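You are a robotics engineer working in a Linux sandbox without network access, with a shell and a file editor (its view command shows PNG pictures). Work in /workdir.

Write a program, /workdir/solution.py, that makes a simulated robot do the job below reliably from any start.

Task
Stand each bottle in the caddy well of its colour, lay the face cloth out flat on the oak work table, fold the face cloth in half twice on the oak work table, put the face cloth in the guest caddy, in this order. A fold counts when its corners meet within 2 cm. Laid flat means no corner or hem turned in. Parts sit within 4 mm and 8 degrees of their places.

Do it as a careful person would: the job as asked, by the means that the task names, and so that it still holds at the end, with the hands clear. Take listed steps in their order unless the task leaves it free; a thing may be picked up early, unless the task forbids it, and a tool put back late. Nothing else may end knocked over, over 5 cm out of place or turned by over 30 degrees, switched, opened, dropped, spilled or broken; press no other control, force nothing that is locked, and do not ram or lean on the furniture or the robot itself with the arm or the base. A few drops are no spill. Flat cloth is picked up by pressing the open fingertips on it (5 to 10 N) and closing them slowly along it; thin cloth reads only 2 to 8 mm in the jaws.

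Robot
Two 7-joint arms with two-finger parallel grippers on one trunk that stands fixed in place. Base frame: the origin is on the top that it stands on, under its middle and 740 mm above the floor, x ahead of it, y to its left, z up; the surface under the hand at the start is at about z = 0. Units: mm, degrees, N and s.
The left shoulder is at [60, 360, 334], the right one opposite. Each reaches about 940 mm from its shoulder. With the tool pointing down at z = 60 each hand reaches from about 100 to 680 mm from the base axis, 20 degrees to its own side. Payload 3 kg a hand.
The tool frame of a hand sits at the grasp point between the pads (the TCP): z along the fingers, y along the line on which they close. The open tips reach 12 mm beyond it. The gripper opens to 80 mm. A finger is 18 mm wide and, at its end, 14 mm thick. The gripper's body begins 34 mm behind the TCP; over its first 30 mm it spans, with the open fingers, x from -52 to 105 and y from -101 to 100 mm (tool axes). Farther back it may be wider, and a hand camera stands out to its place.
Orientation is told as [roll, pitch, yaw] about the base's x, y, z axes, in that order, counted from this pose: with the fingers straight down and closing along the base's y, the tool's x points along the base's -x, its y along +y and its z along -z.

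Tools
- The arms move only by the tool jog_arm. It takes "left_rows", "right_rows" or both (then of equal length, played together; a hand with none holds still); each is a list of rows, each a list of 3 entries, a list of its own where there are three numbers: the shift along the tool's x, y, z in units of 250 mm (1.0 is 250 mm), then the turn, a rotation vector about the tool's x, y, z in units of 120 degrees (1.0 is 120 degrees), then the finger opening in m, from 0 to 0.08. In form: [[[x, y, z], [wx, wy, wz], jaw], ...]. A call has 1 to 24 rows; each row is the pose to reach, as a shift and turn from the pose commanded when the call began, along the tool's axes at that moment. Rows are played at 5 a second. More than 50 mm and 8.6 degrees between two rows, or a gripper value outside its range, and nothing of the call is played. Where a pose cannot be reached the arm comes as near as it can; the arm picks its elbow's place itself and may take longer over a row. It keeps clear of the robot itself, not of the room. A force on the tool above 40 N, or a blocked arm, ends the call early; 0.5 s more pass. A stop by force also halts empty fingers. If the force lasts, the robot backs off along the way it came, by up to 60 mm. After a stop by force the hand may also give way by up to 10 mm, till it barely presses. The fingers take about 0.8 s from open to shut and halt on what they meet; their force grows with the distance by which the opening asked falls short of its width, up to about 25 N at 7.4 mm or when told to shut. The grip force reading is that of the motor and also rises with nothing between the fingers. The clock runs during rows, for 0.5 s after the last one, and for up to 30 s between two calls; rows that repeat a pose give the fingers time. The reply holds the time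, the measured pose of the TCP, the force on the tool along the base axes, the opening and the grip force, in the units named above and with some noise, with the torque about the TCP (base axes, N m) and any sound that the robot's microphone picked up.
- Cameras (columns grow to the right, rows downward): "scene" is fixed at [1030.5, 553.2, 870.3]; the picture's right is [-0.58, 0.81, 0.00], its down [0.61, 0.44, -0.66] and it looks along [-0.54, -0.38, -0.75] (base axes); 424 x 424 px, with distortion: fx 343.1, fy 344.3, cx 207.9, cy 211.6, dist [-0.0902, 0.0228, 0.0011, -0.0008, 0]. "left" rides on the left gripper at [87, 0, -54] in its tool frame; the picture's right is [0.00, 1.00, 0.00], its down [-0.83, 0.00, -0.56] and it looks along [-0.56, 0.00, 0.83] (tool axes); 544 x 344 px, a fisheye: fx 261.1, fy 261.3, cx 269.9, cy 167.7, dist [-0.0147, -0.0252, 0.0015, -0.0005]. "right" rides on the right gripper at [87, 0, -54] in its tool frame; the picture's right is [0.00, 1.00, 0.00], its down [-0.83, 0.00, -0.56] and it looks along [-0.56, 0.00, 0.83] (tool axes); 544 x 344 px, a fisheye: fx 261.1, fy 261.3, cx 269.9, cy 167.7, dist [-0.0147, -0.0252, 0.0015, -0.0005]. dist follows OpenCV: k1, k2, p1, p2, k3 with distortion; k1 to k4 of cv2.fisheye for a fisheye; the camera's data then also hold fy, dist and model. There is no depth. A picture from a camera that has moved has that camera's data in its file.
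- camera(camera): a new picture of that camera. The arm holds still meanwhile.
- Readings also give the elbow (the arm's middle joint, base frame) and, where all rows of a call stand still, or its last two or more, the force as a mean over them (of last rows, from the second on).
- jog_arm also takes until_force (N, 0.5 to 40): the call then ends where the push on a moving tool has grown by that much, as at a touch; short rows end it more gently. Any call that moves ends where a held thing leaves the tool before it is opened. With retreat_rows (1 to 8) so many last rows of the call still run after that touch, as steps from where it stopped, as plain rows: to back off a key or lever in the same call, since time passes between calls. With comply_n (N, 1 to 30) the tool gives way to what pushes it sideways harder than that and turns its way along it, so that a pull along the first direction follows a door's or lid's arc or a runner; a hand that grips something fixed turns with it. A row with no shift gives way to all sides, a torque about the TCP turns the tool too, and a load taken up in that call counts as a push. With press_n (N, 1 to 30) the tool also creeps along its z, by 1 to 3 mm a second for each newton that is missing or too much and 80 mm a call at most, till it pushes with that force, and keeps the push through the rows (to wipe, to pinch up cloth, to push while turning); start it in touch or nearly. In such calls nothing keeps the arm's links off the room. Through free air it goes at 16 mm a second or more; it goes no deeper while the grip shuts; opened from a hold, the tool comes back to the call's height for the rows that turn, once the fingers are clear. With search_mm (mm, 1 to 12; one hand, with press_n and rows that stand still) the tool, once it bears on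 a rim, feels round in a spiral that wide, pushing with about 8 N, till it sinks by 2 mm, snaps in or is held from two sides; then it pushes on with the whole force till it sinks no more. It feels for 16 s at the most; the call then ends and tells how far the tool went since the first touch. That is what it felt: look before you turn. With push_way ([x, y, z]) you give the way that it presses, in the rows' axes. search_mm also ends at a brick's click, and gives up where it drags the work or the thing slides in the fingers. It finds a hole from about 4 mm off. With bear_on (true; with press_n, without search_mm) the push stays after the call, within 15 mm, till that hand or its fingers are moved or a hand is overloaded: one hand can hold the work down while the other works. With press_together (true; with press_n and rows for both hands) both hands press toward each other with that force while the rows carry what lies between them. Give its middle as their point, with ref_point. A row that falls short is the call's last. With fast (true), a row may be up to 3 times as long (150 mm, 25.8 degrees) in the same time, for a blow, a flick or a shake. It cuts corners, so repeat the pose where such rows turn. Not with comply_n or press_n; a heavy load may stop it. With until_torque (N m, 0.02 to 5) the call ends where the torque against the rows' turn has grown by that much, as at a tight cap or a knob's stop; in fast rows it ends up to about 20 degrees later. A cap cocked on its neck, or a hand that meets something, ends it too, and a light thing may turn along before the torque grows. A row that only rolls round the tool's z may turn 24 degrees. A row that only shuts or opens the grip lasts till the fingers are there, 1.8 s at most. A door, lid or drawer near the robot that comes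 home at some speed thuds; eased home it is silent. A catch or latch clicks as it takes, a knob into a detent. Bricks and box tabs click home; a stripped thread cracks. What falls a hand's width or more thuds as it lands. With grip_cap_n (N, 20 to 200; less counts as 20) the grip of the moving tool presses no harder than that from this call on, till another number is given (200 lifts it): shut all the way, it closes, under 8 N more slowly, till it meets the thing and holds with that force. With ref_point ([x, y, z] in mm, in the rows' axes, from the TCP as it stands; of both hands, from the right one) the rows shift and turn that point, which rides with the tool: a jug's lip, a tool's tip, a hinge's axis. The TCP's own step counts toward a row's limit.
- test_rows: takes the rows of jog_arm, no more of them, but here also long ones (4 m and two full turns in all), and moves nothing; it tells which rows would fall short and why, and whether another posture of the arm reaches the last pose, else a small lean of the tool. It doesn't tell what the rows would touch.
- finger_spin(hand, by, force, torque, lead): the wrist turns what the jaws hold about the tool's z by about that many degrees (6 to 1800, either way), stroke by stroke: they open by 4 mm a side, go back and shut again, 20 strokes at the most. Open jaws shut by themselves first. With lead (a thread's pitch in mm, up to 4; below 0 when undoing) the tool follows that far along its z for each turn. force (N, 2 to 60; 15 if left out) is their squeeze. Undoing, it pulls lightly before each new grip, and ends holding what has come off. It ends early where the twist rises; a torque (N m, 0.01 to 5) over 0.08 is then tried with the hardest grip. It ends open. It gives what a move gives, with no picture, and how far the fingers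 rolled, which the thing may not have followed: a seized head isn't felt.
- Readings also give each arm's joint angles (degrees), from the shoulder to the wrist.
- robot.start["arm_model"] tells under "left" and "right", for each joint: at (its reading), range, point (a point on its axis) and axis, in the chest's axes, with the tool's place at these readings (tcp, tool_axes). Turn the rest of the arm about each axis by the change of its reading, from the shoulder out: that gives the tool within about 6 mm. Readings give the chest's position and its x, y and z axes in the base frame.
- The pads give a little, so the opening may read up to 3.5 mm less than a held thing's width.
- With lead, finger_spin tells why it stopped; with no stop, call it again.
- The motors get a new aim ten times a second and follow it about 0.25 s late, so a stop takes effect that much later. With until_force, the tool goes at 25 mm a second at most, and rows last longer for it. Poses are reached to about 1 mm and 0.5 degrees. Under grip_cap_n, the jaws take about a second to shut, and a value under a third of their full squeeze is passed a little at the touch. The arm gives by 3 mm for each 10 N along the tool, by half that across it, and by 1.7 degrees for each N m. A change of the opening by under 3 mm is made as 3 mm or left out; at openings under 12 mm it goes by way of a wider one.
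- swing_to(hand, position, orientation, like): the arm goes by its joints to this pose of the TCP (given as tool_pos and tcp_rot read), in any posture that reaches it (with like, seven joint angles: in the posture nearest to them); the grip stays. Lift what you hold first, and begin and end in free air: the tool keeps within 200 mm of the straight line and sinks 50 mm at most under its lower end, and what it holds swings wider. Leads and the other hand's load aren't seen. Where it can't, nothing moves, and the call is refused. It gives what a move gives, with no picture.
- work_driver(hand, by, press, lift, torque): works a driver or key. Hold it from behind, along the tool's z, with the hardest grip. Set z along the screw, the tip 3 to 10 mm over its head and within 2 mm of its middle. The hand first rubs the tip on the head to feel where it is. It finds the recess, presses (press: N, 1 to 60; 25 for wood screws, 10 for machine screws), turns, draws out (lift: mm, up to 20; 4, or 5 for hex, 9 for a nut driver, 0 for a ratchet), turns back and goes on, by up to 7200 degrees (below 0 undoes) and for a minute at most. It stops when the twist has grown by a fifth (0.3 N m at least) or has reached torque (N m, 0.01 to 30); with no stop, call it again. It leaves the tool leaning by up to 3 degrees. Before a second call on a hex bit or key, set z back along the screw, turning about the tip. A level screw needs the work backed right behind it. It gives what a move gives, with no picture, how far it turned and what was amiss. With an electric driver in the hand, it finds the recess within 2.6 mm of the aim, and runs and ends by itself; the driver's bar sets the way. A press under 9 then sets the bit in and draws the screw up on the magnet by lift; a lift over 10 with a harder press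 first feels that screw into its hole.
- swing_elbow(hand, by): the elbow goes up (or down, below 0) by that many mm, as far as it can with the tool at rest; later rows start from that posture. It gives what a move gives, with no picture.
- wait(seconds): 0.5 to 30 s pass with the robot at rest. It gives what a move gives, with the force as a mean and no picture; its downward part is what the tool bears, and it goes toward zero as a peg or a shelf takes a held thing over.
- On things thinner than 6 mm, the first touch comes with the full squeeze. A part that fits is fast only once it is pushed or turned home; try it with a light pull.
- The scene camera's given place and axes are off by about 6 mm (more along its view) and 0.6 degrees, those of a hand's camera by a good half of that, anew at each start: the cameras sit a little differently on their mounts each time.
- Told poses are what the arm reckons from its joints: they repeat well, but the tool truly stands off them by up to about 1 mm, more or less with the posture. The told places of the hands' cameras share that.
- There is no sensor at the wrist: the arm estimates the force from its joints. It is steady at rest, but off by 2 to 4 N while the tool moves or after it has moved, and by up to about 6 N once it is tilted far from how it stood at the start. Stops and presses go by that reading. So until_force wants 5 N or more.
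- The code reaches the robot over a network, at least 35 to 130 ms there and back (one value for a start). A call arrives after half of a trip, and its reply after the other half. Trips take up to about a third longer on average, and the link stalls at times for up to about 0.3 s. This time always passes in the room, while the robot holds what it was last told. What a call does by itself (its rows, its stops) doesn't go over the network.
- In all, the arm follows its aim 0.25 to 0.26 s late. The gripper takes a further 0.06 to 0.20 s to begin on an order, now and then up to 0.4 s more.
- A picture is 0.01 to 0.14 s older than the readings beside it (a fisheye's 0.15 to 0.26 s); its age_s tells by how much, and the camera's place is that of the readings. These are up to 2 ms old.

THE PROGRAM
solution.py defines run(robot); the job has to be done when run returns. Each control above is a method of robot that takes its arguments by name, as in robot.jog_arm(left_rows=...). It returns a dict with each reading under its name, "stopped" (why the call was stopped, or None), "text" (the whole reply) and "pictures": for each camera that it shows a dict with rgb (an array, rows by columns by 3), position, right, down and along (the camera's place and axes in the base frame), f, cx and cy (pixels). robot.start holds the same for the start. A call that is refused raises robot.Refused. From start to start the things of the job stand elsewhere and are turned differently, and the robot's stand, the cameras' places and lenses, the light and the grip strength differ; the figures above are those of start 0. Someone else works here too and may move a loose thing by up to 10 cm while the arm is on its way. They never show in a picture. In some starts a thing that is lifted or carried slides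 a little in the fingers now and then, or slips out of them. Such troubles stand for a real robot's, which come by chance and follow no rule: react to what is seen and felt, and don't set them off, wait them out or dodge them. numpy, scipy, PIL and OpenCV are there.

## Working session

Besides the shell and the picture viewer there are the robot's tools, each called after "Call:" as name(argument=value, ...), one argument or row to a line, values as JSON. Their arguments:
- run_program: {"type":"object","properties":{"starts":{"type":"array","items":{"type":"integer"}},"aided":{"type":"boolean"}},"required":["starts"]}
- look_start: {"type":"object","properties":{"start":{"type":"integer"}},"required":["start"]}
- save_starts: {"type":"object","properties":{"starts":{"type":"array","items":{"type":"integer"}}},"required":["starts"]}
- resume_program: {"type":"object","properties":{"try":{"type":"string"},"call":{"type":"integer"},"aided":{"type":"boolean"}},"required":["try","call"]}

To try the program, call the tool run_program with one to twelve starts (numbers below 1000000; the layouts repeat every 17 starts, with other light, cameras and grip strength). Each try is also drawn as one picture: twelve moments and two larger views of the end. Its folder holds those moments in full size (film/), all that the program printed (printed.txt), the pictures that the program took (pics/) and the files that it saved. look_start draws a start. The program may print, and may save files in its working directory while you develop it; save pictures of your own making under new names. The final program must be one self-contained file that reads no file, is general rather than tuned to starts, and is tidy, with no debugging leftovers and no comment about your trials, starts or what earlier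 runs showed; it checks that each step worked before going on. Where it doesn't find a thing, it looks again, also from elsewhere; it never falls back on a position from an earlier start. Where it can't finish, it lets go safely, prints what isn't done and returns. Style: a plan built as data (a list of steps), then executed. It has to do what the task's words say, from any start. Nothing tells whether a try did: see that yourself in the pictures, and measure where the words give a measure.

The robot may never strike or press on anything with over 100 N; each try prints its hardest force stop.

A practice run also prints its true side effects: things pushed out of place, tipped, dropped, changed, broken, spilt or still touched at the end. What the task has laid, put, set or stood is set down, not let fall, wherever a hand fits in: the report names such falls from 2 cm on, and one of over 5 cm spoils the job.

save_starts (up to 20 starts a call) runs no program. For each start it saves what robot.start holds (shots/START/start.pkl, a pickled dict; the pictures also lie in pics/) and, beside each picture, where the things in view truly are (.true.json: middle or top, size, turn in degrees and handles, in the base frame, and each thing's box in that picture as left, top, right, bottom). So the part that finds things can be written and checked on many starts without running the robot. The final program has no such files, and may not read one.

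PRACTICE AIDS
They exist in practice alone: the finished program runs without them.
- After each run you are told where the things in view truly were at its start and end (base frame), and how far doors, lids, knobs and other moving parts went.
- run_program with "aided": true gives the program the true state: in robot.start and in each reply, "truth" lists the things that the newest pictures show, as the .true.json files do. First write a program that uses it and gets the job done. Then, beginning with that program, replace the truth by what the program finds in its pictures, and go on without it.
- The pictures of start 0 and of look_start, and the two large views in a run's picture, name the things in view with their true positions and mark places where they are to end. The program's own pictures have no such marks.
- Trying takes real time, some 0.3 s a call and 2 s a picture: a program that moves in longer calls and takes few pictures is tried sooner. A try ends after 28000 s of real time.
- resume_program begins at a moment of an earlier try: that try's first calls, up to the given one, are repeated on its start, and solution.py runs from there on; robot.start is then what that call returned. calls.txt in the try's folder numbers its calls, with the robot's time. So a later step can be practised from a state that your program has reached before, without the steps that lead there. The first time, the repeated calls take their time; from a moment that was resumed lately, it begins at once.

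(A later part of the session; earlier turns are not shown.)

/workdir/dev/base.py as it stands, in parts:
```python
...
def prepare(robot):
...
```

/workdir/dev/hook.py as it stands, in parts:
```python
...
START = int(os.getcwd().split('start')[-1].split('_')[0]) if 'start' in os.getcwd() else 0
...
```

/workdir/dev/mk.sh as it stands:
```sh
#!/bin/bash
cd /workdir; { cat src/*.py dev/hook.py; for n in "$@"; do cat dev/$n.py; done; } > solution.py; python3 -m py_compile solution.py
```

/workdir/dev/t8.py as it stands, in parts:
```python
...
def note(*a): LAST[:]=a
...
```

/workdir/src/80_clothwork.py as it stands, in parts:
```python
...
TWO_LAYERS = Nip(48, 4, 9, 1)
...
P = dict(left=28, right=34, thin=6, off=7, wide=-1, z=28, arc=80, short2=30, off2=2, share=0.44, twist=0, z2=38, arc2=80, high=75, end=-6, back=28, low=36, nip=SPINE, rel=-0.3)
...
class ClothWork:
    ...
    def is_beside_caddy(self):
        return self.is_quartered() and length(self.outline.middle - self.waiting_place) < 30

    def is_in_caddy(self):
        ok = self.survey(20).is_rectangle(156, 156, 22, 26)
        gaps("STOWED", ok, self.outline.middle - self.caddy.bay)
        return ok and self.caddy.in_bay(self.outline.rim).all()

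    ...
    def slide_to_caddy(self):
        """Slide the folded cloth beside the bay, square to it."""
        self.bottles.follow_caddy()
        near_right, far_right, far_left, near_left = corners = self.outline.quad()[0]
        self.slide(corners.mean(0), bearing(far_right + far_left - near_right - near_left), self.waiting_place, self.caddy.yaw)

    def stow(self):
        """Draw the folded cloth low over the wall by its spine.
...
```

```bash
cd /workdir; cat src/40_bottle.py src/50_cloth.py src/60_rig.py
```

```text
# ---------------------------------------------------------------- the bottles

@dataclass
class Bottle:
    colour: str
    foot: np.ndarray        # the middle of its bottom
    axis: np.ndarray        # from the bottom toward the cap

    @property
    def shape(self):
        """Height of the body, whole height and the cap's radius."""
        return BOTTLE_SHAPES.get(self.colour, TALL_BOTTLE)

    @property
    def upright(self):
        return self.axis[2] > 0.9

    @property
    def middle(self):
        return self.foot + self.axis * self.shape[1] / 2

    def skin(self):
        """Rings of points round its bottom, waist, shoulder and cap."""
        body, height, cap = self.shape
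        side = unit(np.cross(self.axis, (1.0, 0.0, 0.0) if self.upright else UP))
        ring = circle(16) @ [side, np.cross(self.axis, side)]
        levels = ((0.0, BOTTLE_RADIUS), (body / 2, BOTTLE_RADIUS), (body, BOTTLE_RADIUS), (height, cap))
        return np.concatenate([self.foot + h * self.axis + radius * ring for h, radius in levels])

    def freedom(self):
        """The ways in which a loose bottle may differ from this one.

        Each is a shift of the foot, a change of the axis and the usual size of that move.
        """
        still, half = np.zeros(3), self.shape[1] / 2
        moves = [((1, 0, 0), still, 8.0), ((0, 1, 0), still, 8.0), (UP, still, 4.0 if self.upright else 10.0)]
        if not self.upright:
            side = unit(np.cross(UP, self.axis))
            moves += [(-half * side, side, 0.4), (-half * UP, UP, 0.08)]
        return moves

    def moved(self, moves, amounts):
        shifts, leans, _ = (np.array(column, float) for column in zip(*moves))
        return Bottle(self.colour, self.foot + amounts @ shifts, unit(self.axis + amounts @ leans))

    def tool_pitch(self):
        """For a bottle in the tool's axes: the pitch of the tool at which it is upright."""
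        return math.degrees(math.atan2(self.axis[0], -self.axis[2]))

    def reversed(self):
        return Bottle(self.colour, self.foot + self.axis * self.shape[1], -self.axis)

    def in_tool(self, p):
        return Bottle(self.colour, axes(p).T @ (self.foot - p[:3]), axes(p).T @ self.axis)

    def in_room(self, p):
        return Bottle(self.colour, p[:3] + axes(p) @ self.foot, axes(p) @ self.axis)


def bottle_likeness(view, evidence, shape, feet, axis):
    """For each foot position: how well the colour fills a bottle's outline and stops at it."""
    body, height, cap = shape
    sight = feet + axis * height / 2 - view.origin
    side = np.cross(sight, axis)
    side /= np.linalg.norm(side, axis=-1, keepdims=True) + 1e-9
    away = np.cross(axis, side)

    def mean(spots):
        spots = np.array(spots, float)
        points = feet[:, None] + spots[:, :1] * axis + spots[:, 1:2] * side[:, None] + spots[:, 2:] * away[:, None]
        return view.at(evidence, points).mean(1)

    low = mean([(4, -9, -9), (3, 0, -12.5), (4, 9, -9), (7, 0, -13)])
    waist = mean([(body * h, s, 0) for h in (0.3, 0.55, 0.85) for s in (-11, 11)])
    high = mean([(h, s, a) for h, a in ((body + 3, -10), (height - 8, -8), (height - 3, 0), (height - 3, 6)) for s in (-6, 6)])
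    beside = mean([(h, s, 0) for h in (5, body / 2, body) for s in (-19, 19)] + [(height - 4, s * (cap + 4), 0) for s in (-1, 1)])
    beyond = mean([(h, s, a) for h, a in ((-4, -19), (-10, -27), (height + 4, 15), (height + 10, 22)) for s in (-5, 5)])
    return 0.35 * low + 0.2 * waist + 0.45 * high - 0.5 * beside - 0.5 * beyond


def find_bottle(view, colour, caddy, area=TABLE_AREA, cell=5.0):
    """The likeliest bottle of a colour within an area, with its score: one on the table, one on a thing, one lying."""
    evidence = view.evidence(colour)
    places = Grid(area, cell).xy.reshape(-1, 2)
    shape = BOTTLE_SHAPES.get(colour, TALL_BOTTLE)
    near_colour = cv2.dilate(evidence, np.ones((25, 25)))
    standing, standing_high = ([(UP, z + shape[1] / 2)] for z in (3.0, 26.0))
    lying = [(at_height(way, 0.0), z) for way in circle(24) for z in (16.0, 38.0)]
    found = []
    for postures, handicap in ((standing, 0.0), (standing_high, 0.1), (lying, 0.12)):
        best = (0.0, None)
        for axis, z in postures:
            middles = at_height(places, z)
            feet = middles[view.at(near_colour, middles) > 0.5] - axis * shape[1] / 2
            if len(feet):
                score = bottle_likeness(view, evidence, shape, feet, axis) - handicap - 0.3 * caddy.on_well_block(feet[:, :2])
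                if score.max() > best[0]:
                    best = (score.max(), Bottle(colour, feet[score.argmax()], axis))
        found.append(best)
    return found


def examine_bottle(view, rough, caddy):
    """Locate a bottle closely in a picture from nearby. Returns the share of its outline that was found, and the bottle."""
    x, y = rough.middle[:2]
    fits = [(0.0, 0.0, None)]
    for score, guess in find_bottle(view, rough.colour, caddy, (x - 130, x + 130, y - 130, y + 130), 3.0):
        if score > 0.3:
            for trial in [guess] if guess.upright else [guess, guess.reversed()]:
                found, bottle = fit_bottle(view, trial, trial.freedom(), (12, 7, 4, 2.5))
                fits.append((found + 0.2 * score, found, bottle))
    return max(fits, key=lambda fit: fit[0])[1:]


def rim_points(bottle, eye):
    """Points on the edges of a bottle that show from `eye`: height on the axis, radius, outward way, is a rim."""
    body, height, cap = bottle.shape
    to_eye = eye - bottle.foot
    eye_height = to_eye @ bottle.axis
    flat = to_eye - eye_height * bottle.axis
    toward = unit(flat)
    side = np.cross(bottle.axis, toward)
    limb = math.acos(min(BOTTLE_RADIUS / max(length(flat), 1e-6), 1.0))
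    full = np.linspace(0, 2 * np.pi, 28, endpoint=False)
    marks = [(0.0, BOTTLE_RADIUS, a, 1) for a in (full if eye_height < 0 else np.linspace(-0.85, 0.85, 16) * limb)]
    marks += [(h, BOTTLE_RADIUS, a, 0) for h in np.linspace(4, body - 4, 12) for a in (-limb, limb)]
    marks += [(height, cap, a, 1) for a in (full if eye_height > height else np.linspace(-1.2, 1.2, 12))]
    if not bottle.upright:
        marks += [(h, cap, a, 0) for h in np.linspace(height - 9, height - 2, 6) for a in (-limb, limb)]
    heights, radii, angles, rims = np.array(marks).T
    return heights, radii, np.outer(np.cos(angles), toward) + np.outer(np.sin(angles), side), rims > 0


def fit_bottle(view, bottle, moves, spans=(7, 4, 2.5), above=-99.0):
    """Fit a bottle's outline, from a height upward, to the edges in a picture.

    Returns the share of the outline that was found, and the bottle.
    """
    sizes = np.array([move[2] for move in moves])
    amounts, found = np.zeros(len(moves)), 0.0
    for span in spans:
        guess = bottle.moved(moves, amounts)
        heights, radii, outward, rims = rim_points(guess, view.origin)
        around = outward * radii[:, None]
        points = guess.foot + np.outer(heights, guess.axis) + around
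        pixels = view.project(points)
        tangent = view.project(points + np.where(rims[:, None], np.cross(guess.axis, outward), guess.axis)) - pixels
        normal = tangent[:, ::-1] * [1, -1] / np.linalg.norm(tangent, axis=1, keepdims=True)
        steps = np.arange(-span, span + 0.01, 0.5)
        profiles = sample(np.sqrt(view.rgb), pixels[:, None] + normal[:, None] * steps[:, None])
        slope = np.gradient(profiles, axis=1)
        change = np.linalg.norm(slope - 0.6 * slope.mean(2, keepdims=True), axis=2)
        index, strength = steepest(change * np.exp(-0.5 * (steps / span) ** 2))
        visible = (sample(view.clear, pixels) > 0.9) & (points[:, 2] > above)
        used = visible & (strength > 0.06)
        if used.sum() < 12:
            return 0.0, guess
        edges = pixels + normal * (steps[0] + 0.5 * index)[:, None]

        def misfit(trial_amounts):
            trial = bottle.moved(moves, trial_amounts)
            off = ((view.project(trial.foot + np.outer(heights, trial.axis) + around) - edges) * normal).sum(1)
            return np.concatenate([span / 3 * np.arctan(off[used] * 3 / span), 2 * trial_amounts / sizes])

        fit = least_squares(misfit, amounts)
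        amounts, found = fit.x, (np.abs(fit.fun[:used.sum()]) < 0.9).sum() / visible.sum()
    return found, bottle.moved(moves, amounts)


def fit_held_bottle(view, tool, held):
    """A gripped bottle in the tool's axes, by the picture; it may have slid or swung between the pads."""
    across, closing, _ = axes(tool).T
    guess = held.in_room(tool)
    swing = (-length(held.foot) * across, across, 0.02)
    moves = [(across, (0, 0, 0), 3.0), (closing, (0, 0, 0), 1.0), (UP, (0, 0, 0), 0.3), swing]
    found, bottle = fit_bottle(view, guess, moves, (10, 5, 2.5))
    if found < 0.7:
        trials = [guess.moved(moves, np.array([0, 0, -down, lean])) for down in (0, 5, 10) for lean in np.linspace(-0.3, 0.3, 7)]
        found, bottle = max((fit_bottle(view, trial, moves, (10, 5, 2.5)) for trial in trials), key=lambda fit: fit[0])
    note("held", held.colour, found, bottle.in_tool(tool).foot - held.foot, bottle.in_tool(tool).tool_pitch())
    return bottle.in_tool(tool) if found >= 0.7 else held


# ---------------------------------------------------------------- the cloth

@dataclass
class Outline:
    rim: np.ndarray         # points round the cloth, anticlockwise and 2 mm apart
    whole: bool             # all of it was in view

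    @property
    def middle(self):
        moments = cv2.moments(self.rim.astype(np.float32))
        return np.array([moments["m10"], moments["m01"]]) / moments["m00"]

    def inward(self, span=4):
        along = np.roll(self.rim, -span, 0) - np.roll(self.rim, span, 0)
        return along[:, ::-1] * [-1, 1] / (np.linalg.norm(along, axis=1, keepdims=True) + 1e-9)

    def corners(self):
        """Indices of the points where the rim juts out, the sharpest first."""
        chord = (np.roll(self.rim, -10, 0) + np.roll(self.rim, 10, 0)) / 2
        jut = ((chord - self.rim) * self.inward(10)).sum(1)
        peaks = np.flatnonzero((jut > 6) & (jut >= np.max([np.roll(jut, k) for k in range(-8, 9)], axis=0)))
        return peaks[np.argsort(-jut[peaks])]

    def run(self, start, end):
        """The rim anticlockwise from one place to another."""
        a, b = (np.linalg.norm(self.rim - place, axis=1).argmin() for place in (start, end))
        return np.vstack([start, np.roll(self.rim, -a, 0)[1:(b - a) % len(self.rim)], end])

    def hems(self, shortest, longest):
        """Stretches of the rim that run nearly straight from corner to corner."""
        found = []
        for start, end in itertools.permutations(self.rim[self.corners()], 2):
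            run = self.run(start, end)
            if shortest < length(end - start) < longest and np.abs((run - start) @ across(unit(end - start))).max() < 20:
                found.append(run)
        return found

    def _meeting(self, corner, ways, near, far):
        """Where the lines meet that fit the rim on both sides of a rough corner."""
        normals, offsets = [], []
        for way in ways:
            along, aside = (self.rim - corner) @ way, (self.rim - corner) @ across(way)
            on = (along > near) & (along < far) & (np.abs(aside) < np.minimum(along, 35))
            slope, offset = np.polyfit(along[on], aside[on], 1) if on.sum() > 8 else (0.0, 0.0)
            normals.append(across(way) - np.clip(slope, -0.4, 0.4) * way)
            offsets.append(offset)
        return corner + np.linalg.solve(normals, offsets)

    def quad(self):
        """Its corners if it is four-sided (near right, far right, far left, near left), and how far it is from that."""
        centre, _, angle = cv2.minAreaRect(self.rim.astype(np.float32))
        ways = [heading(wrap(angle, 90.0) + turn) for turn in (0, 90, 180, 270)]
        half = [((self.rim - centre) @ way).max() for way in ways]
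        corners = np.array([self._meeting(centre - half[k] * ways[k] - half[k - 3] * ways[k - 3], (ways[k], ways[k - 3]), 20, 70)
                            for k in range(4)])
        off_sides = max(abs(cv2.pointPolygonTest(corners.astype(np.float32), tuple(point), True)) for point in self.rim)
        off_corners = np.linalg.norm(corners[:, None] - self.rim, axis=2).min(1).max()
        return corners, max(off_sides, off_corners)

    def is_rectangle(self, depth, width, slack, rough):
        """Whether its sides have these lengths, and the rim keeps within `rough` of them."""
        corners, misfit = self.quad()
        sides = np.linalg.norm(np.roll(corners, -1, 0) - corners, axis=1)
        note("quad", corners.round(1).tolist(), sides, misfit, "cloth")
        return misfit < rough and bool((np.abs(sides - [depth, width] * 2) < slack).all())

    def still_there(self, view, point):
        """Whether a picture shows the rim near a point where this outline has it."""
        near = np.linalg.norm(self.rim - point, axis=1) < 110
        inner, outer = (at_height(self.rim + d * self.inward(), 8.0)[near] for d in (14, -14))
        seen = (view.at(view.clear, inner) > 0.9) & (view.at(view.clear, outer) > 0.9)
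        cloth = view.evidence("cloth")
        agreed = (view.at(cloth, inner) > 0.3) & (view.at(cloth, outer) < 0.5)
        note("there", seen.sum(), agreed[seen].sum())
        return agreed[seen].sum() >= 0.5 * seen.sum()


def evenly(loop, step=2.0):
    """A closed line, smoothed a little and with its points evenly spaced."""
    loop = np.mean([np.roll(loop, k, 0) for k in (-1, 0, 1)], axis=0)
    loop = np.vstack([loop, loop[:1]])
    way = np.concatenate([[0], np.cumsum(np.linalg.norm(np.diff(loop, axis=0), axis=1))])
    return np.stack([np.interp(np.arange(0, way[-1], step), way, column) for column in loop.T], -1)


def trace_cloth(view, z):
    """The outline of the cloth, taken to lie at height z, or None."""
    grid = Grid(TABLE_AREA, 2.0)
    mask = (cv2.blur(view.at(view.evidence("cloth"), at_height(grid.xy, z)), (3, 3)) > 0.5).astype(np.uint8)
    mask = cv2.morphologyEx(cv2.morphologyEx(mask, cv2.MORPH_OPEN, np.ones((3, 3))), cv2.MORPH_CLOSE, np.ones((7, 7)))
    contour = max(cv2.findContours(mask, cv2.RETR_EXTERNAL, cv2.CHAIN_APPROX_NONE)[0], key=cv2.contourArea, default=None)
    if contour is None or cv2.contourArea(contour) * grid.cell ** 2 < 4000:
        return None
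    rim = grid.place(contour[:, 0])
    rough = Outline(evenly(rim if cv2.contourArea(rim.astype(np.float32), True) > 0 else rim[::-1]), False)
    steps = np.arange(-7.0, 5.1, 0.5)
    lines = at_height(rough.rim[:, None] + rough.inward()[:, None] * steps[:, None], z)
    teal = view.at(view.rgb @ np.float32([-1.0, 0.5, 0.5]), lines)
    index, _ = steepest(np.gradient(cv2.blur(teal, (5, 3)), axis=1))
    rim = rough.rim + rough.inward() * (steps[0] + 0.5 * index)[:, None]
    return Outline(evenly(rim), bool((view.at(view.clear, lines[:, 0]) > 0.5).all()))


# ---------------------------------------------------------------- the robot

PARK = {"left": pose((330, 600), 330), "right": pose((430, -470), 300, 60)}


class Rig:
    """The robot, driven by poses in the base frame."""

    def __init__(self, robot):
        self.robot = robot
        self.state = dict(robot.start)
        self.jaw = {hand: 80.0 for hand in HANDS}
        self.mount = {hand: np.zeros(6) for hand in HANDS}
        self.gains = {hand: oak_gains(robot.start["pictures"][hand]["rgb"]) for hand in HANDS}

    def call(self, control, **arguments):
        reply = getattr(self.robot, control)(**arguments)
        self.state.update(reply)
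        return reply

    def pose(self, hand):
        return np.array([*self.state[hand + "_tool_pos"], *self.state[hand + "_tcp_rot"]], float)

    def width(self, hand):
        return self.state[hand + "_width"]

    def look(self, hand):
        picture = self.call("camera", camera=hand)["pictures"][hand]
        return View(picture, self.mount[hand], self.gains[hand], self.width(hand))

    def play(self, tracks, **options):
        """Play lists of (pose, opening), one per hand. False if the robot stopped or fell short."""
        for first in range(0, len(next(iter(tracks.values()))), 24):
            rows = {}
            for hand, track in tracks.items():
                here = self.pose(hand)
                back = axes(here).T
                rows[hand + "_rows"] = [
                    [(back @ (p[:3] - here[:3]) / 250).tolist(),
                     (Rotation.from_matrix(back @ axes(p)).as_rotvec(degrees=True) / 120).tolist(),
                     min(max(float(jaw), 0.0), 80.0) / 1000] for p, jaw in track[first:first + 24]]
                self.jaw[hand] = track[first:first + 24][-1][1]
            reply = self.call("jog_arm", **rows, **options)
            if "left the tool" in (reply["stopped"] or "") and "press_n" not in options:
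                raise Setback("it slipped out of the fingers")
            if reply["stopped"] or "out of reach" in reply["text"]:
                return False
        return True

    def _tracks(self, goals, jaw=None, step=42.0, rest=0):
        """Rows for each named hand along straight lines through a pose or a list of poses."""
        legs = {hand: [self._unwound(hand, p) for p in (self.pose(hand), *np.atleast_2d(goal))] for hand, goal in goals.items()}
        tracks = {hand: [] for hand in goals}
        for k in range(1, len(next(iter(legs.values())))):
            changes = [way[k] - way[k - 1] for way in legs.values()]
            count = max(1, *(math.ceil(max(length(c[:3]) / step, length(c[3:]) / 7.6)) for c in changes))
            for hand, way in legs.items():
                opening = self.jaw[hand] if jaw is None else jaw
                tracks[hand] += [(self._skirt(hand, p), opening) for p in np.linspace(way[k - 1], way[k], count + 1)[1:]]
        return {hand: track + track[-1:] * rest for hand, track in tracks.items()}

    @staticmethod
    def _unwound(hand, p):
        """The same pose with its yaw counted the way that the wrist can turn."""
        return np.array([*p[:5], azimuth(hand, p) + WRIST_MIDDLE[hand] + wrist_turn(hand, p)])

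    @staticmethod
    def _skirt(hand, p):
        """Bend a path outward where it would pass too near the arm's own base."""
        p = p.copy()
        outward = unit(p[:2] - SHOULDER[hand][:2])
        while stretch(hand, p) < STRETCH[0] - 8:
            p[:2] += outward
        return p

    def move(self, goals, jaw=None, step=42.0, rest=0, **options):
        if not self.play(self._tracks(goals, jaw, step, rest), **options):
            raise Setback("a hand was stopped on its way")

    def travel(self, goals, clearance=0.0, jaw=None, rest=2):
        """Go to poses over whatever stands lower than the TCP height `clearance`."""
        ways = {}
        for hand, goal in goals.items():
            here = self.pose(hand)
            if length(goal[:2] - here[:2]) < 25:
                ways[hand] = np.linspace(here, goal, 4)[1:] if len(goals) > 1 else [goal]
            else:
                ways[hand] = [raised(here, max(clearance - here[2], 0)), raised(goal, max(clearance - goal[2], 0)), goal]
        self.move(ways, jaw=jaw, rest=rest)

    def settle(self, hand, goal, within=0.3):
        """Take out what is left of a small position error."""
        for _ in range(3):
            if length(self.pose(hand)[:3] - goal[:3]) <= within:
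                return
            self.move({hand: goal}, rest=2)

    def grip(self, hands, opening):
        self.play({hand: [(self.pose(hand), opening)] * 3 for hand in hands})

    def touch(self, hand, goal, force=6.0, step=5.0):
        """Move gently toward a pose; True if something stopped the hand."""
        return not self.play(self._tracks({hand: goal}, step=step), until_force=force)

    def let_go(self):
        """Lower whatever the hands still hold until it is borne, open the fingers and lift the hands."""
        for hand in HANDS:
            if self.jaw[hand] == 0:
                if self.width(hand) > 2 and self.pose(hand)[2] > 20:
                    with suppress(Setback):
                        self.touch(hand, at_level(self.pose(hand), 20.0))
                self.grip([hand], 52)
        for hand in HANDS:
            if self.pose(hand)[2] < 140:
                with suppress(Setback):
                    self.move({hand: at_level(self.pose(hand), 150.0)})

    def park(self, hands=HANDS):
        for hand in hands:
            if not self.parked([hand]):
                self.travel({hand: PARK[hand]}, 180, rest=0)

    def parked(self, hands=HANDS):
        return all(length(self.pose(hand)[:3] - PARK[hand][:3]) < 20 for hand in hands)

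    def make_way_for(self, hand):
        self.park([other for other in HANDS if other != hand])

    def look_from(self, hand, lookout):
        self.make_way_for(hand)
        self.travel({hand: lookout}, 200, jaw=80)
        return self.look(hand)
```

```bash
cd /workdir; cat src/70_job.py
```

```text
# ---------------------------------------------------------------- the job: caddy and bottles

OVERVIEW = pose((450, -20), 330, 0, 17)
CADDY_LOOKOUTS = [pose((420, -350), 300, 0, 20), pose((470, -200), 340, 0, 25), pose((470, -480), 340, 0, 25)]
BOTTLE_LOOKOUTS = [("right", pose((400, 190), 270, 90, 0)), ("left", pose((420, 420), 260, 0, 15)),
                   ("right", pose((450, -350), 300, 0, 25)), ("right", pose((360, -80), 300, 0, 34)),
                   ("left", pose((560, 330), 300, 0, 20)), ("right", pose((560, -200), 300, 90, 20))]
GRIP_HEIGHT, HOVER, CARRY = 56.0, 122.0, 155.0
ERECTING_PITCH = -22.0      # a lying bottle gripped at this pitch can be stood up with the hand clear of the table


class BottleWork:
    def __init__(self, rig):
        self.rig = rig
        self.caddy = None
        self.loose = {}         # the bottles outside the caddy, as last seen
        self.stood = []
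        self.overview = None
        self.laid_at = np.full(2, np.inf)

    def find_the_caddy(self):
        """Find the caddy; its wells also serve to correct the right camera's mount."""
        rig = self.rig
        for lookout in CADDY_LOOKOUTS:
            rig.travel({"right": lookout, "left": PARK["left"]}, 200, jaw=80)
            first = rig.look("right")
            caddy = find_caddy(first)
            if not caddy:
                continue
            views = [first]
            for out, left, z, yaw, pitch in ((0, 0, 150, -60, 20), (15, 0, 135, 0, 0), (0, -10, 150, 90, 20), (0, 60, 125, 90, 0)):
                rig.travel({"right": pose(caddy.point(out, left), z, caddy.yaw + yaw, pitch)})
                views.append(rig.look("right"))
            result = calibrate(views, caddy)
            if result:
                rig.mount["right"], self.caddy = result
                note("calib", *result)
                return
        raise Failure("the caddy was not found")

    def follow_caddy(self):
        """Look whether the caddy still stands where it stood. Returns the picture."""
        for lookout in CADDY_LOOKOUTS:
            view = self.rig.look_from("right", lookout)
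            caddy = find_caddy(view, self.caddy)
            if caddy:
                note("caddy", caddy.middle - self.caddy.middle, caddy.yaw)
                if length(caddy.middle - self.caddy.middle) > 3 or abs(caddy.yaw - self.caddy.yaw) > 2:
                    self.caddy = Caddy(caddy.middle, caddy.yaw, self.caddy.colours)
                return view
        raise Failure("the caddy was not found again")

    def look_for_bottles(self):
        """Look round until each bottle that is still to be stood has been seen."""
        wanted = [colour for colour in HUES if colour not in self.stood and colour not in self.loose]
        best = {colour: (0.0, None) for colour in wanted}
        for hand, lookout in [("right", OVERVIEW)] + BOTTLE_LOOKOUTS:
            view = self.rig.look_from(hand, lookout)
            if lookout is OVERVIEW:
                self.overview = view
            for colour in wanted:
                found = find_bottle(view, colour, self.caddy)
                note("survey", colour, [(round(s, 2), b and b.middle[:2].round()) for s, b in found])
                best[colour] = max(best[colour], *found, key=lambda candidate: candidate[0])
            if all(score > 0.45 for score, _ in best.values()):
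                break
        self.loose.update({colour: bottle for colour, (score, bottle) in best.items() if score > 0.25})
        if not self.loose:
            raise Failure("not found: the " + " and the ".join(wanted) + " bottle")

    def grips(self, bottle, obstacles):
        """Ways to grip a bottle within reach and clear of the obstacles, as (merit, hand, pose), best first."""
        if bottle.upright:
            point = at_height(bottle.foot[:2], max(GRIP_HEIGHT, bottle.foot[2] + 48))
            turns = (0, -20, 20, -40, 40, -65, 65, -90)
            options = [(abs(turn) / 30, "right", self.caddy.yaw + 90 + turn, 0) for turn in turns]
            options += [(4 + abs(turn) / 30 + pitch / 8, hand, azimuth(hand, point) + turn, pitch)
                        for hand in HANDS for turn in turns for pitch in (0, 10, 20, 30)]
        else:
            point = bottle.foot + bottle.axis * min(bottle.shape[0] - 2, 48)
            point[2] = max(point[2], BOTTLE_RADIUS) + 2
            yaw = bearing(-bottle.axis)
            options = [(9 + pitch / 8 + 3 * (hand == "left"), hand, yaw + turn, pitch)
                       for hand in HANDS for turn in (0, 180) for pitch in (0, 20, 35)]
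            if length(bottle.middle[:2] - self.laid_at) < 50:
                options.append((3, "right", yaw, ERECTING_PITCH))
        ranked = []
        for cost, hand, yaw, pitch in options:
            grip = pose(point, point[2], yaw, pitch)
            room = hand_room(grip, 52, obstacles)
            if room > 0 and reaches(hand, grip, at_level(grip, CARRY)):
                ranked.append((min(room, 7) - cost, hand, grip))
        return sorted(ranked, key=lambda option: -option[0])

    def obstacles(self, colour):
        others = [bottle for bottle in self.loose.values() if bottle.colour != colour]
        others += [self.seated(other) for other in self.stood]
        return np.concatenate([np.zeros((0, 3))] + [bottle.skin() for bottle in others])

    def seated(self, colour):
        return Bottle(colour, at_height(self.caddy.well(colour), CADDY_FLOOR), UP)

    def easiest_bottle(self):
        merits = {}
        for colour, bottle in self.loose.items():
            for merit, _, grip in self.grips(bottle, self.obstacles(colour))[:1]:
                merits[colour] = merit - length(grip[:2] - SHOULDER["right"][:2]) / 40
        if not merits:
            self.loose.clear()
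            raise Setback("no bottle is within reach")
        return max(merits, key=merits.get)

    def pick_bottle(self, colour):
        """Look closely at a bottle and grip it. Returns the hand, and the bottle in its tool's axes."""
        rig = self.rig
        bottle, sure, hand, hover, choice = self.loose.pop(colour), False, None, None, 0
        for _ in range(6):
            options = self.grips(bottle, self.obstacles(colour))
            options = [option for option in options if option[1] == hand] or options
            if not options:
                self.loose[colour] = bottle
                raise Setback(f"the {colour} bottle is out of reach")
            grip = options[0][2]
            if sure and options[0][1] == hand and length(grip[:2] - hover[:2]) < 15:
                break
            _, hand, hover = options[choice % len(options)]
            rig.make_way_for(hand)
            rig.travel({hand: at_level(hover, HOVER)}, HOVER + 10, jaw=52)
            found, seen = examine_bottle(rig.look(hand), bottle, self.caddy)
            note("hover", colour, hand, hover[3:], found, seen and seen.middle, seen and seen.axis)
            if not seen:
                raise Setback(f"the {colour} bottle is not where it was seen")
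            confirmed = choice > 0 and length(seen.foot - bottle.foot) < 7 and seen.axis @ bottle.axis > 0.95
            bottle, sure = seen, found > (0.5 if confirmed else 0.75)
            choice = 0 if sure else choice + 3
        else:
            raise Setback(f"the {colour} bottle is hard to make out")
        rig.move({hand: [at_level(grip, HOVER), raised(grip, 40)]})
        if not rig.touch(hand, grip, force=9):
            rig.settle(hand, grip, 0.5)
        here = rig.pose(hand)
        if here[2] < grip[2] + 6:
            rig.grip([hand], 0)
        if not 22 < rig.width(hand) < 31:
            rig.grip([hand], 52)
            rig.move({hand: at_level(here, HOVER)})
            raise Setback(f"the {colour} bottle was missed")
        held = bottle.in_tool(here)
        held.foot[1] = 0.0
        held.axis = unit([held.axis[0], 0.0, held.axis[2]])
        if abs(grip[4] - ERECTING_PITCH) < 1:
            held = Bottle(colour, at_height(bottle.foot[:2], BOTTLE_RADIUS), at_height(heading(grip[5] + 180), 0.0)).in_tool(here)
        return hand, held

    def free_places(self):
        """Places on the table beside the caddy, those with most bare oak round them first."""
        grid = Grid((300.0, 720.0, -300.0, 400.0), 6.0)
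        bare = cv2.blur(self.overview.at(self.overview.evidence("oak"), at_height(grid.xy, 0.0)), (3, 3)) > 0.5
        bare &= (grid.xy - self.caddy.middle) @ heading(self.caddy.yaw + 90) > CADDY_HALF_WIDTH
        for bottle in self.loose.values():
            bare &= np.linalg.norm(grid.xy - bottle.middle[:2], axis=2) > 40
        specks = cv2.morphologyEx((~bare).astype(np.uint8), cv2.MORPH_OPEN, np.ones((7, 7)))
        room = cv2.distanceTransform(np.pad(1 - specks, 1), cv2.DIST_L2, 5)[1:-1, 1:-1] * grid.cell
        merit = np.minimum(room, 115) - 0.05 * np.linalg.norm(grid.xy - (560, 50), axis=2)
        return grid.xy.reshape(-1, 2)[np.argsort(-merit.ravel())]

    def set_down(self, hand, held):
        """Put a bottle on a free place for a better grip: upright if this grip allows it, else lying."""
        rig, here = self.rig, self.rig.pose(hand)
        upright = -30 < held.tool_pitch() < 75
        for place in self.free_places():
            away = azimuth(hand, place)
            if upright:
                goal = pose(place, 0.0, away + (165 if held.tool_pitch() > 45 else 0), held.tool_pitch())
            else:
                goal = pose(place, 0.0, away - 15 + here[5] - bearing(held.in_room(here).axis), here[4])
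            goal[2] = -held.in_room(goal).skin()[:, 2].min()
            if reaches(hand, goal, at_level(goal, CARRY)) and reaches("right", pose(place, CARRY + 20), pose(place, 10.0)):
                break
        note("set down", held.colour, goal)
        rig.move({hand: [at_level(here, CARRY), at_level(goal, CARRY), raised(goal, 14)]})
        rig.touch(hand, raised(goal, -10), 6, step=3)
        here = rig.pose(hand)
        rig.grip([hand], 52)
        back = here - np.concatenate([60 * axes(here)[:, 2], np.zeros(3)])
        rig.move({hand: [back, at_level(back, CARRY), pose(back, CARRY, here[5])]})
        self.loose[held.colour] = held.in_room(here)
        self.laid_at = place

    def seat_bottle(self, held):
        """Stand a bottle that the right hand holds in its well. False if it still holds it."""
        rig, colour, yaw = self.rig, held.colour, self.caddy.yaw + 90
        rig.travel({"right": pose(self.caddy.well(colour) + 40 * heading(yaw), CARRY, yaw)}, CARRY)
        view = rig.look("right")
        fitted = fit_held_bottle(view, rig.pose("right"), held)
        held.foot, held.axis = fitted.foot, fitted.axis
        if view.at(view.evidence(colour), self.caddy.label(self.caddy.left_of(colour))).mean() < 0.2:
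            return False
        traced = trace_well(view, self.caddy.well(colour), slack=8.0)
        note("well", colour, traced and traced[0] - self.caddy.well(colour))
        if traced:
            self.caddy.middle = self.caddy.middle + traced[0] - self.caddy.well(colour)
        if abs(held.tool_pitch()) > 4:
            return False
        foot = held.in_room(pose((0, 0), 0, yaw)).foot
        over = pose(self.caddy.well(colour) - foot[:2], WELL_TOP + 5 - foot[2], yaw)
        floor = CADDY_FLOOR - foot[2]
        rig.move({"right": [at_level(over, CARRY), over]}, rest=2)
        rig.settle("right", over, 0.25)
        rig.touch("right", at_level(over, floor - 4), 7, step=3)
        note("down", rig.pose("right")[2] - floor)
        if floor + 12 < rig.pose("right")[2] < over[2]:
            rig.play({"right": [(rig.pose("right"), 0)] * 24}, press_n=8, search_mm=4)
            note("search", rig.pose("right")[:2] - over[:2], rig.pose("right")[2] - floor)
        if rig.pose("right")[2] > floor + 12:
            rig.move({"right": at_level(rig.pose("right"), CARRY)})
            return False
        rig.grip(["right"], 42)
        rig.move({"right": raised(rig.pose("right"), 70)}, rest=2)
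        if not self.stands_in_well(rig.look("right"), colour):
            raise Setback(f"the {colour} bottle is not in its well")
        self.stood.append(colour)
        return True

    def stands_in_well(self, view, colour):
        bottle = self.seated(colour)
        found, fitted = fit_bottle(view, bottle, bottle.freedom()[:2], above=WELL_TOP + 4)
        cap = np.concatenate([bottle.skin()[-16:] - h * UP for h in (5.0, 10.0, 15.0)])
        coloured = view.at(view.evidence(colour), cap).mean()
        note("stands", colour, found, fitted.foot - bottle.foot, coloured)
        return coloured > (0.15 if found > 0.8 and length(fitted.foot - bottle.foot) < 5 else 0.4)

    def stand_a_bottle(self):
        """Stand the easiest of the loose bottles in its well, or put it where it can be gripped for that."""
        if len(self.loose) + len(self.stood) < len(HUES):
            self.look_for_bottles()
        hand, held = self.pick_bottle(self.easiest_bottle())
        for_the_well = hand == "right" and abs(held.tool_pitch()) < 4
        if for_the_well and (self.seat_bottle(held) or self.seat_bottle(held)):
            return
        self.set_down(hand, held)
        if for_the_well:
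            self.follow_caddy()

    def look_over_wells(self):
        view = self.follow_caddy()
        self.stood = [colour for colour in self.stood if self.stands_in_well(view, colour)]

    def found_caddy(self):
        return self.caddy is not None

    def have_stood(self, count):
        return len(self.stood) >= count
```

```bash
cd /workdir; cat > dev/s4.py <<'EOF'
def run(robot):
    rig, job, cloth = prepare(robot)
    P.update(dict(back=20, low=32, nip=TWO_LAYERS, rel=0.3, high=80, end=-14))
    V = [dict(), dict(back=26)][START % 2]
    P.update(V); note('VAR', V)
    cloth.slide_to_caddy(); cloth.is_beside_caddy(); cloth.stow(); cloth.is_in_caddy()
EOF
dev/mk.sh base s4
```

```text
(no output)
```

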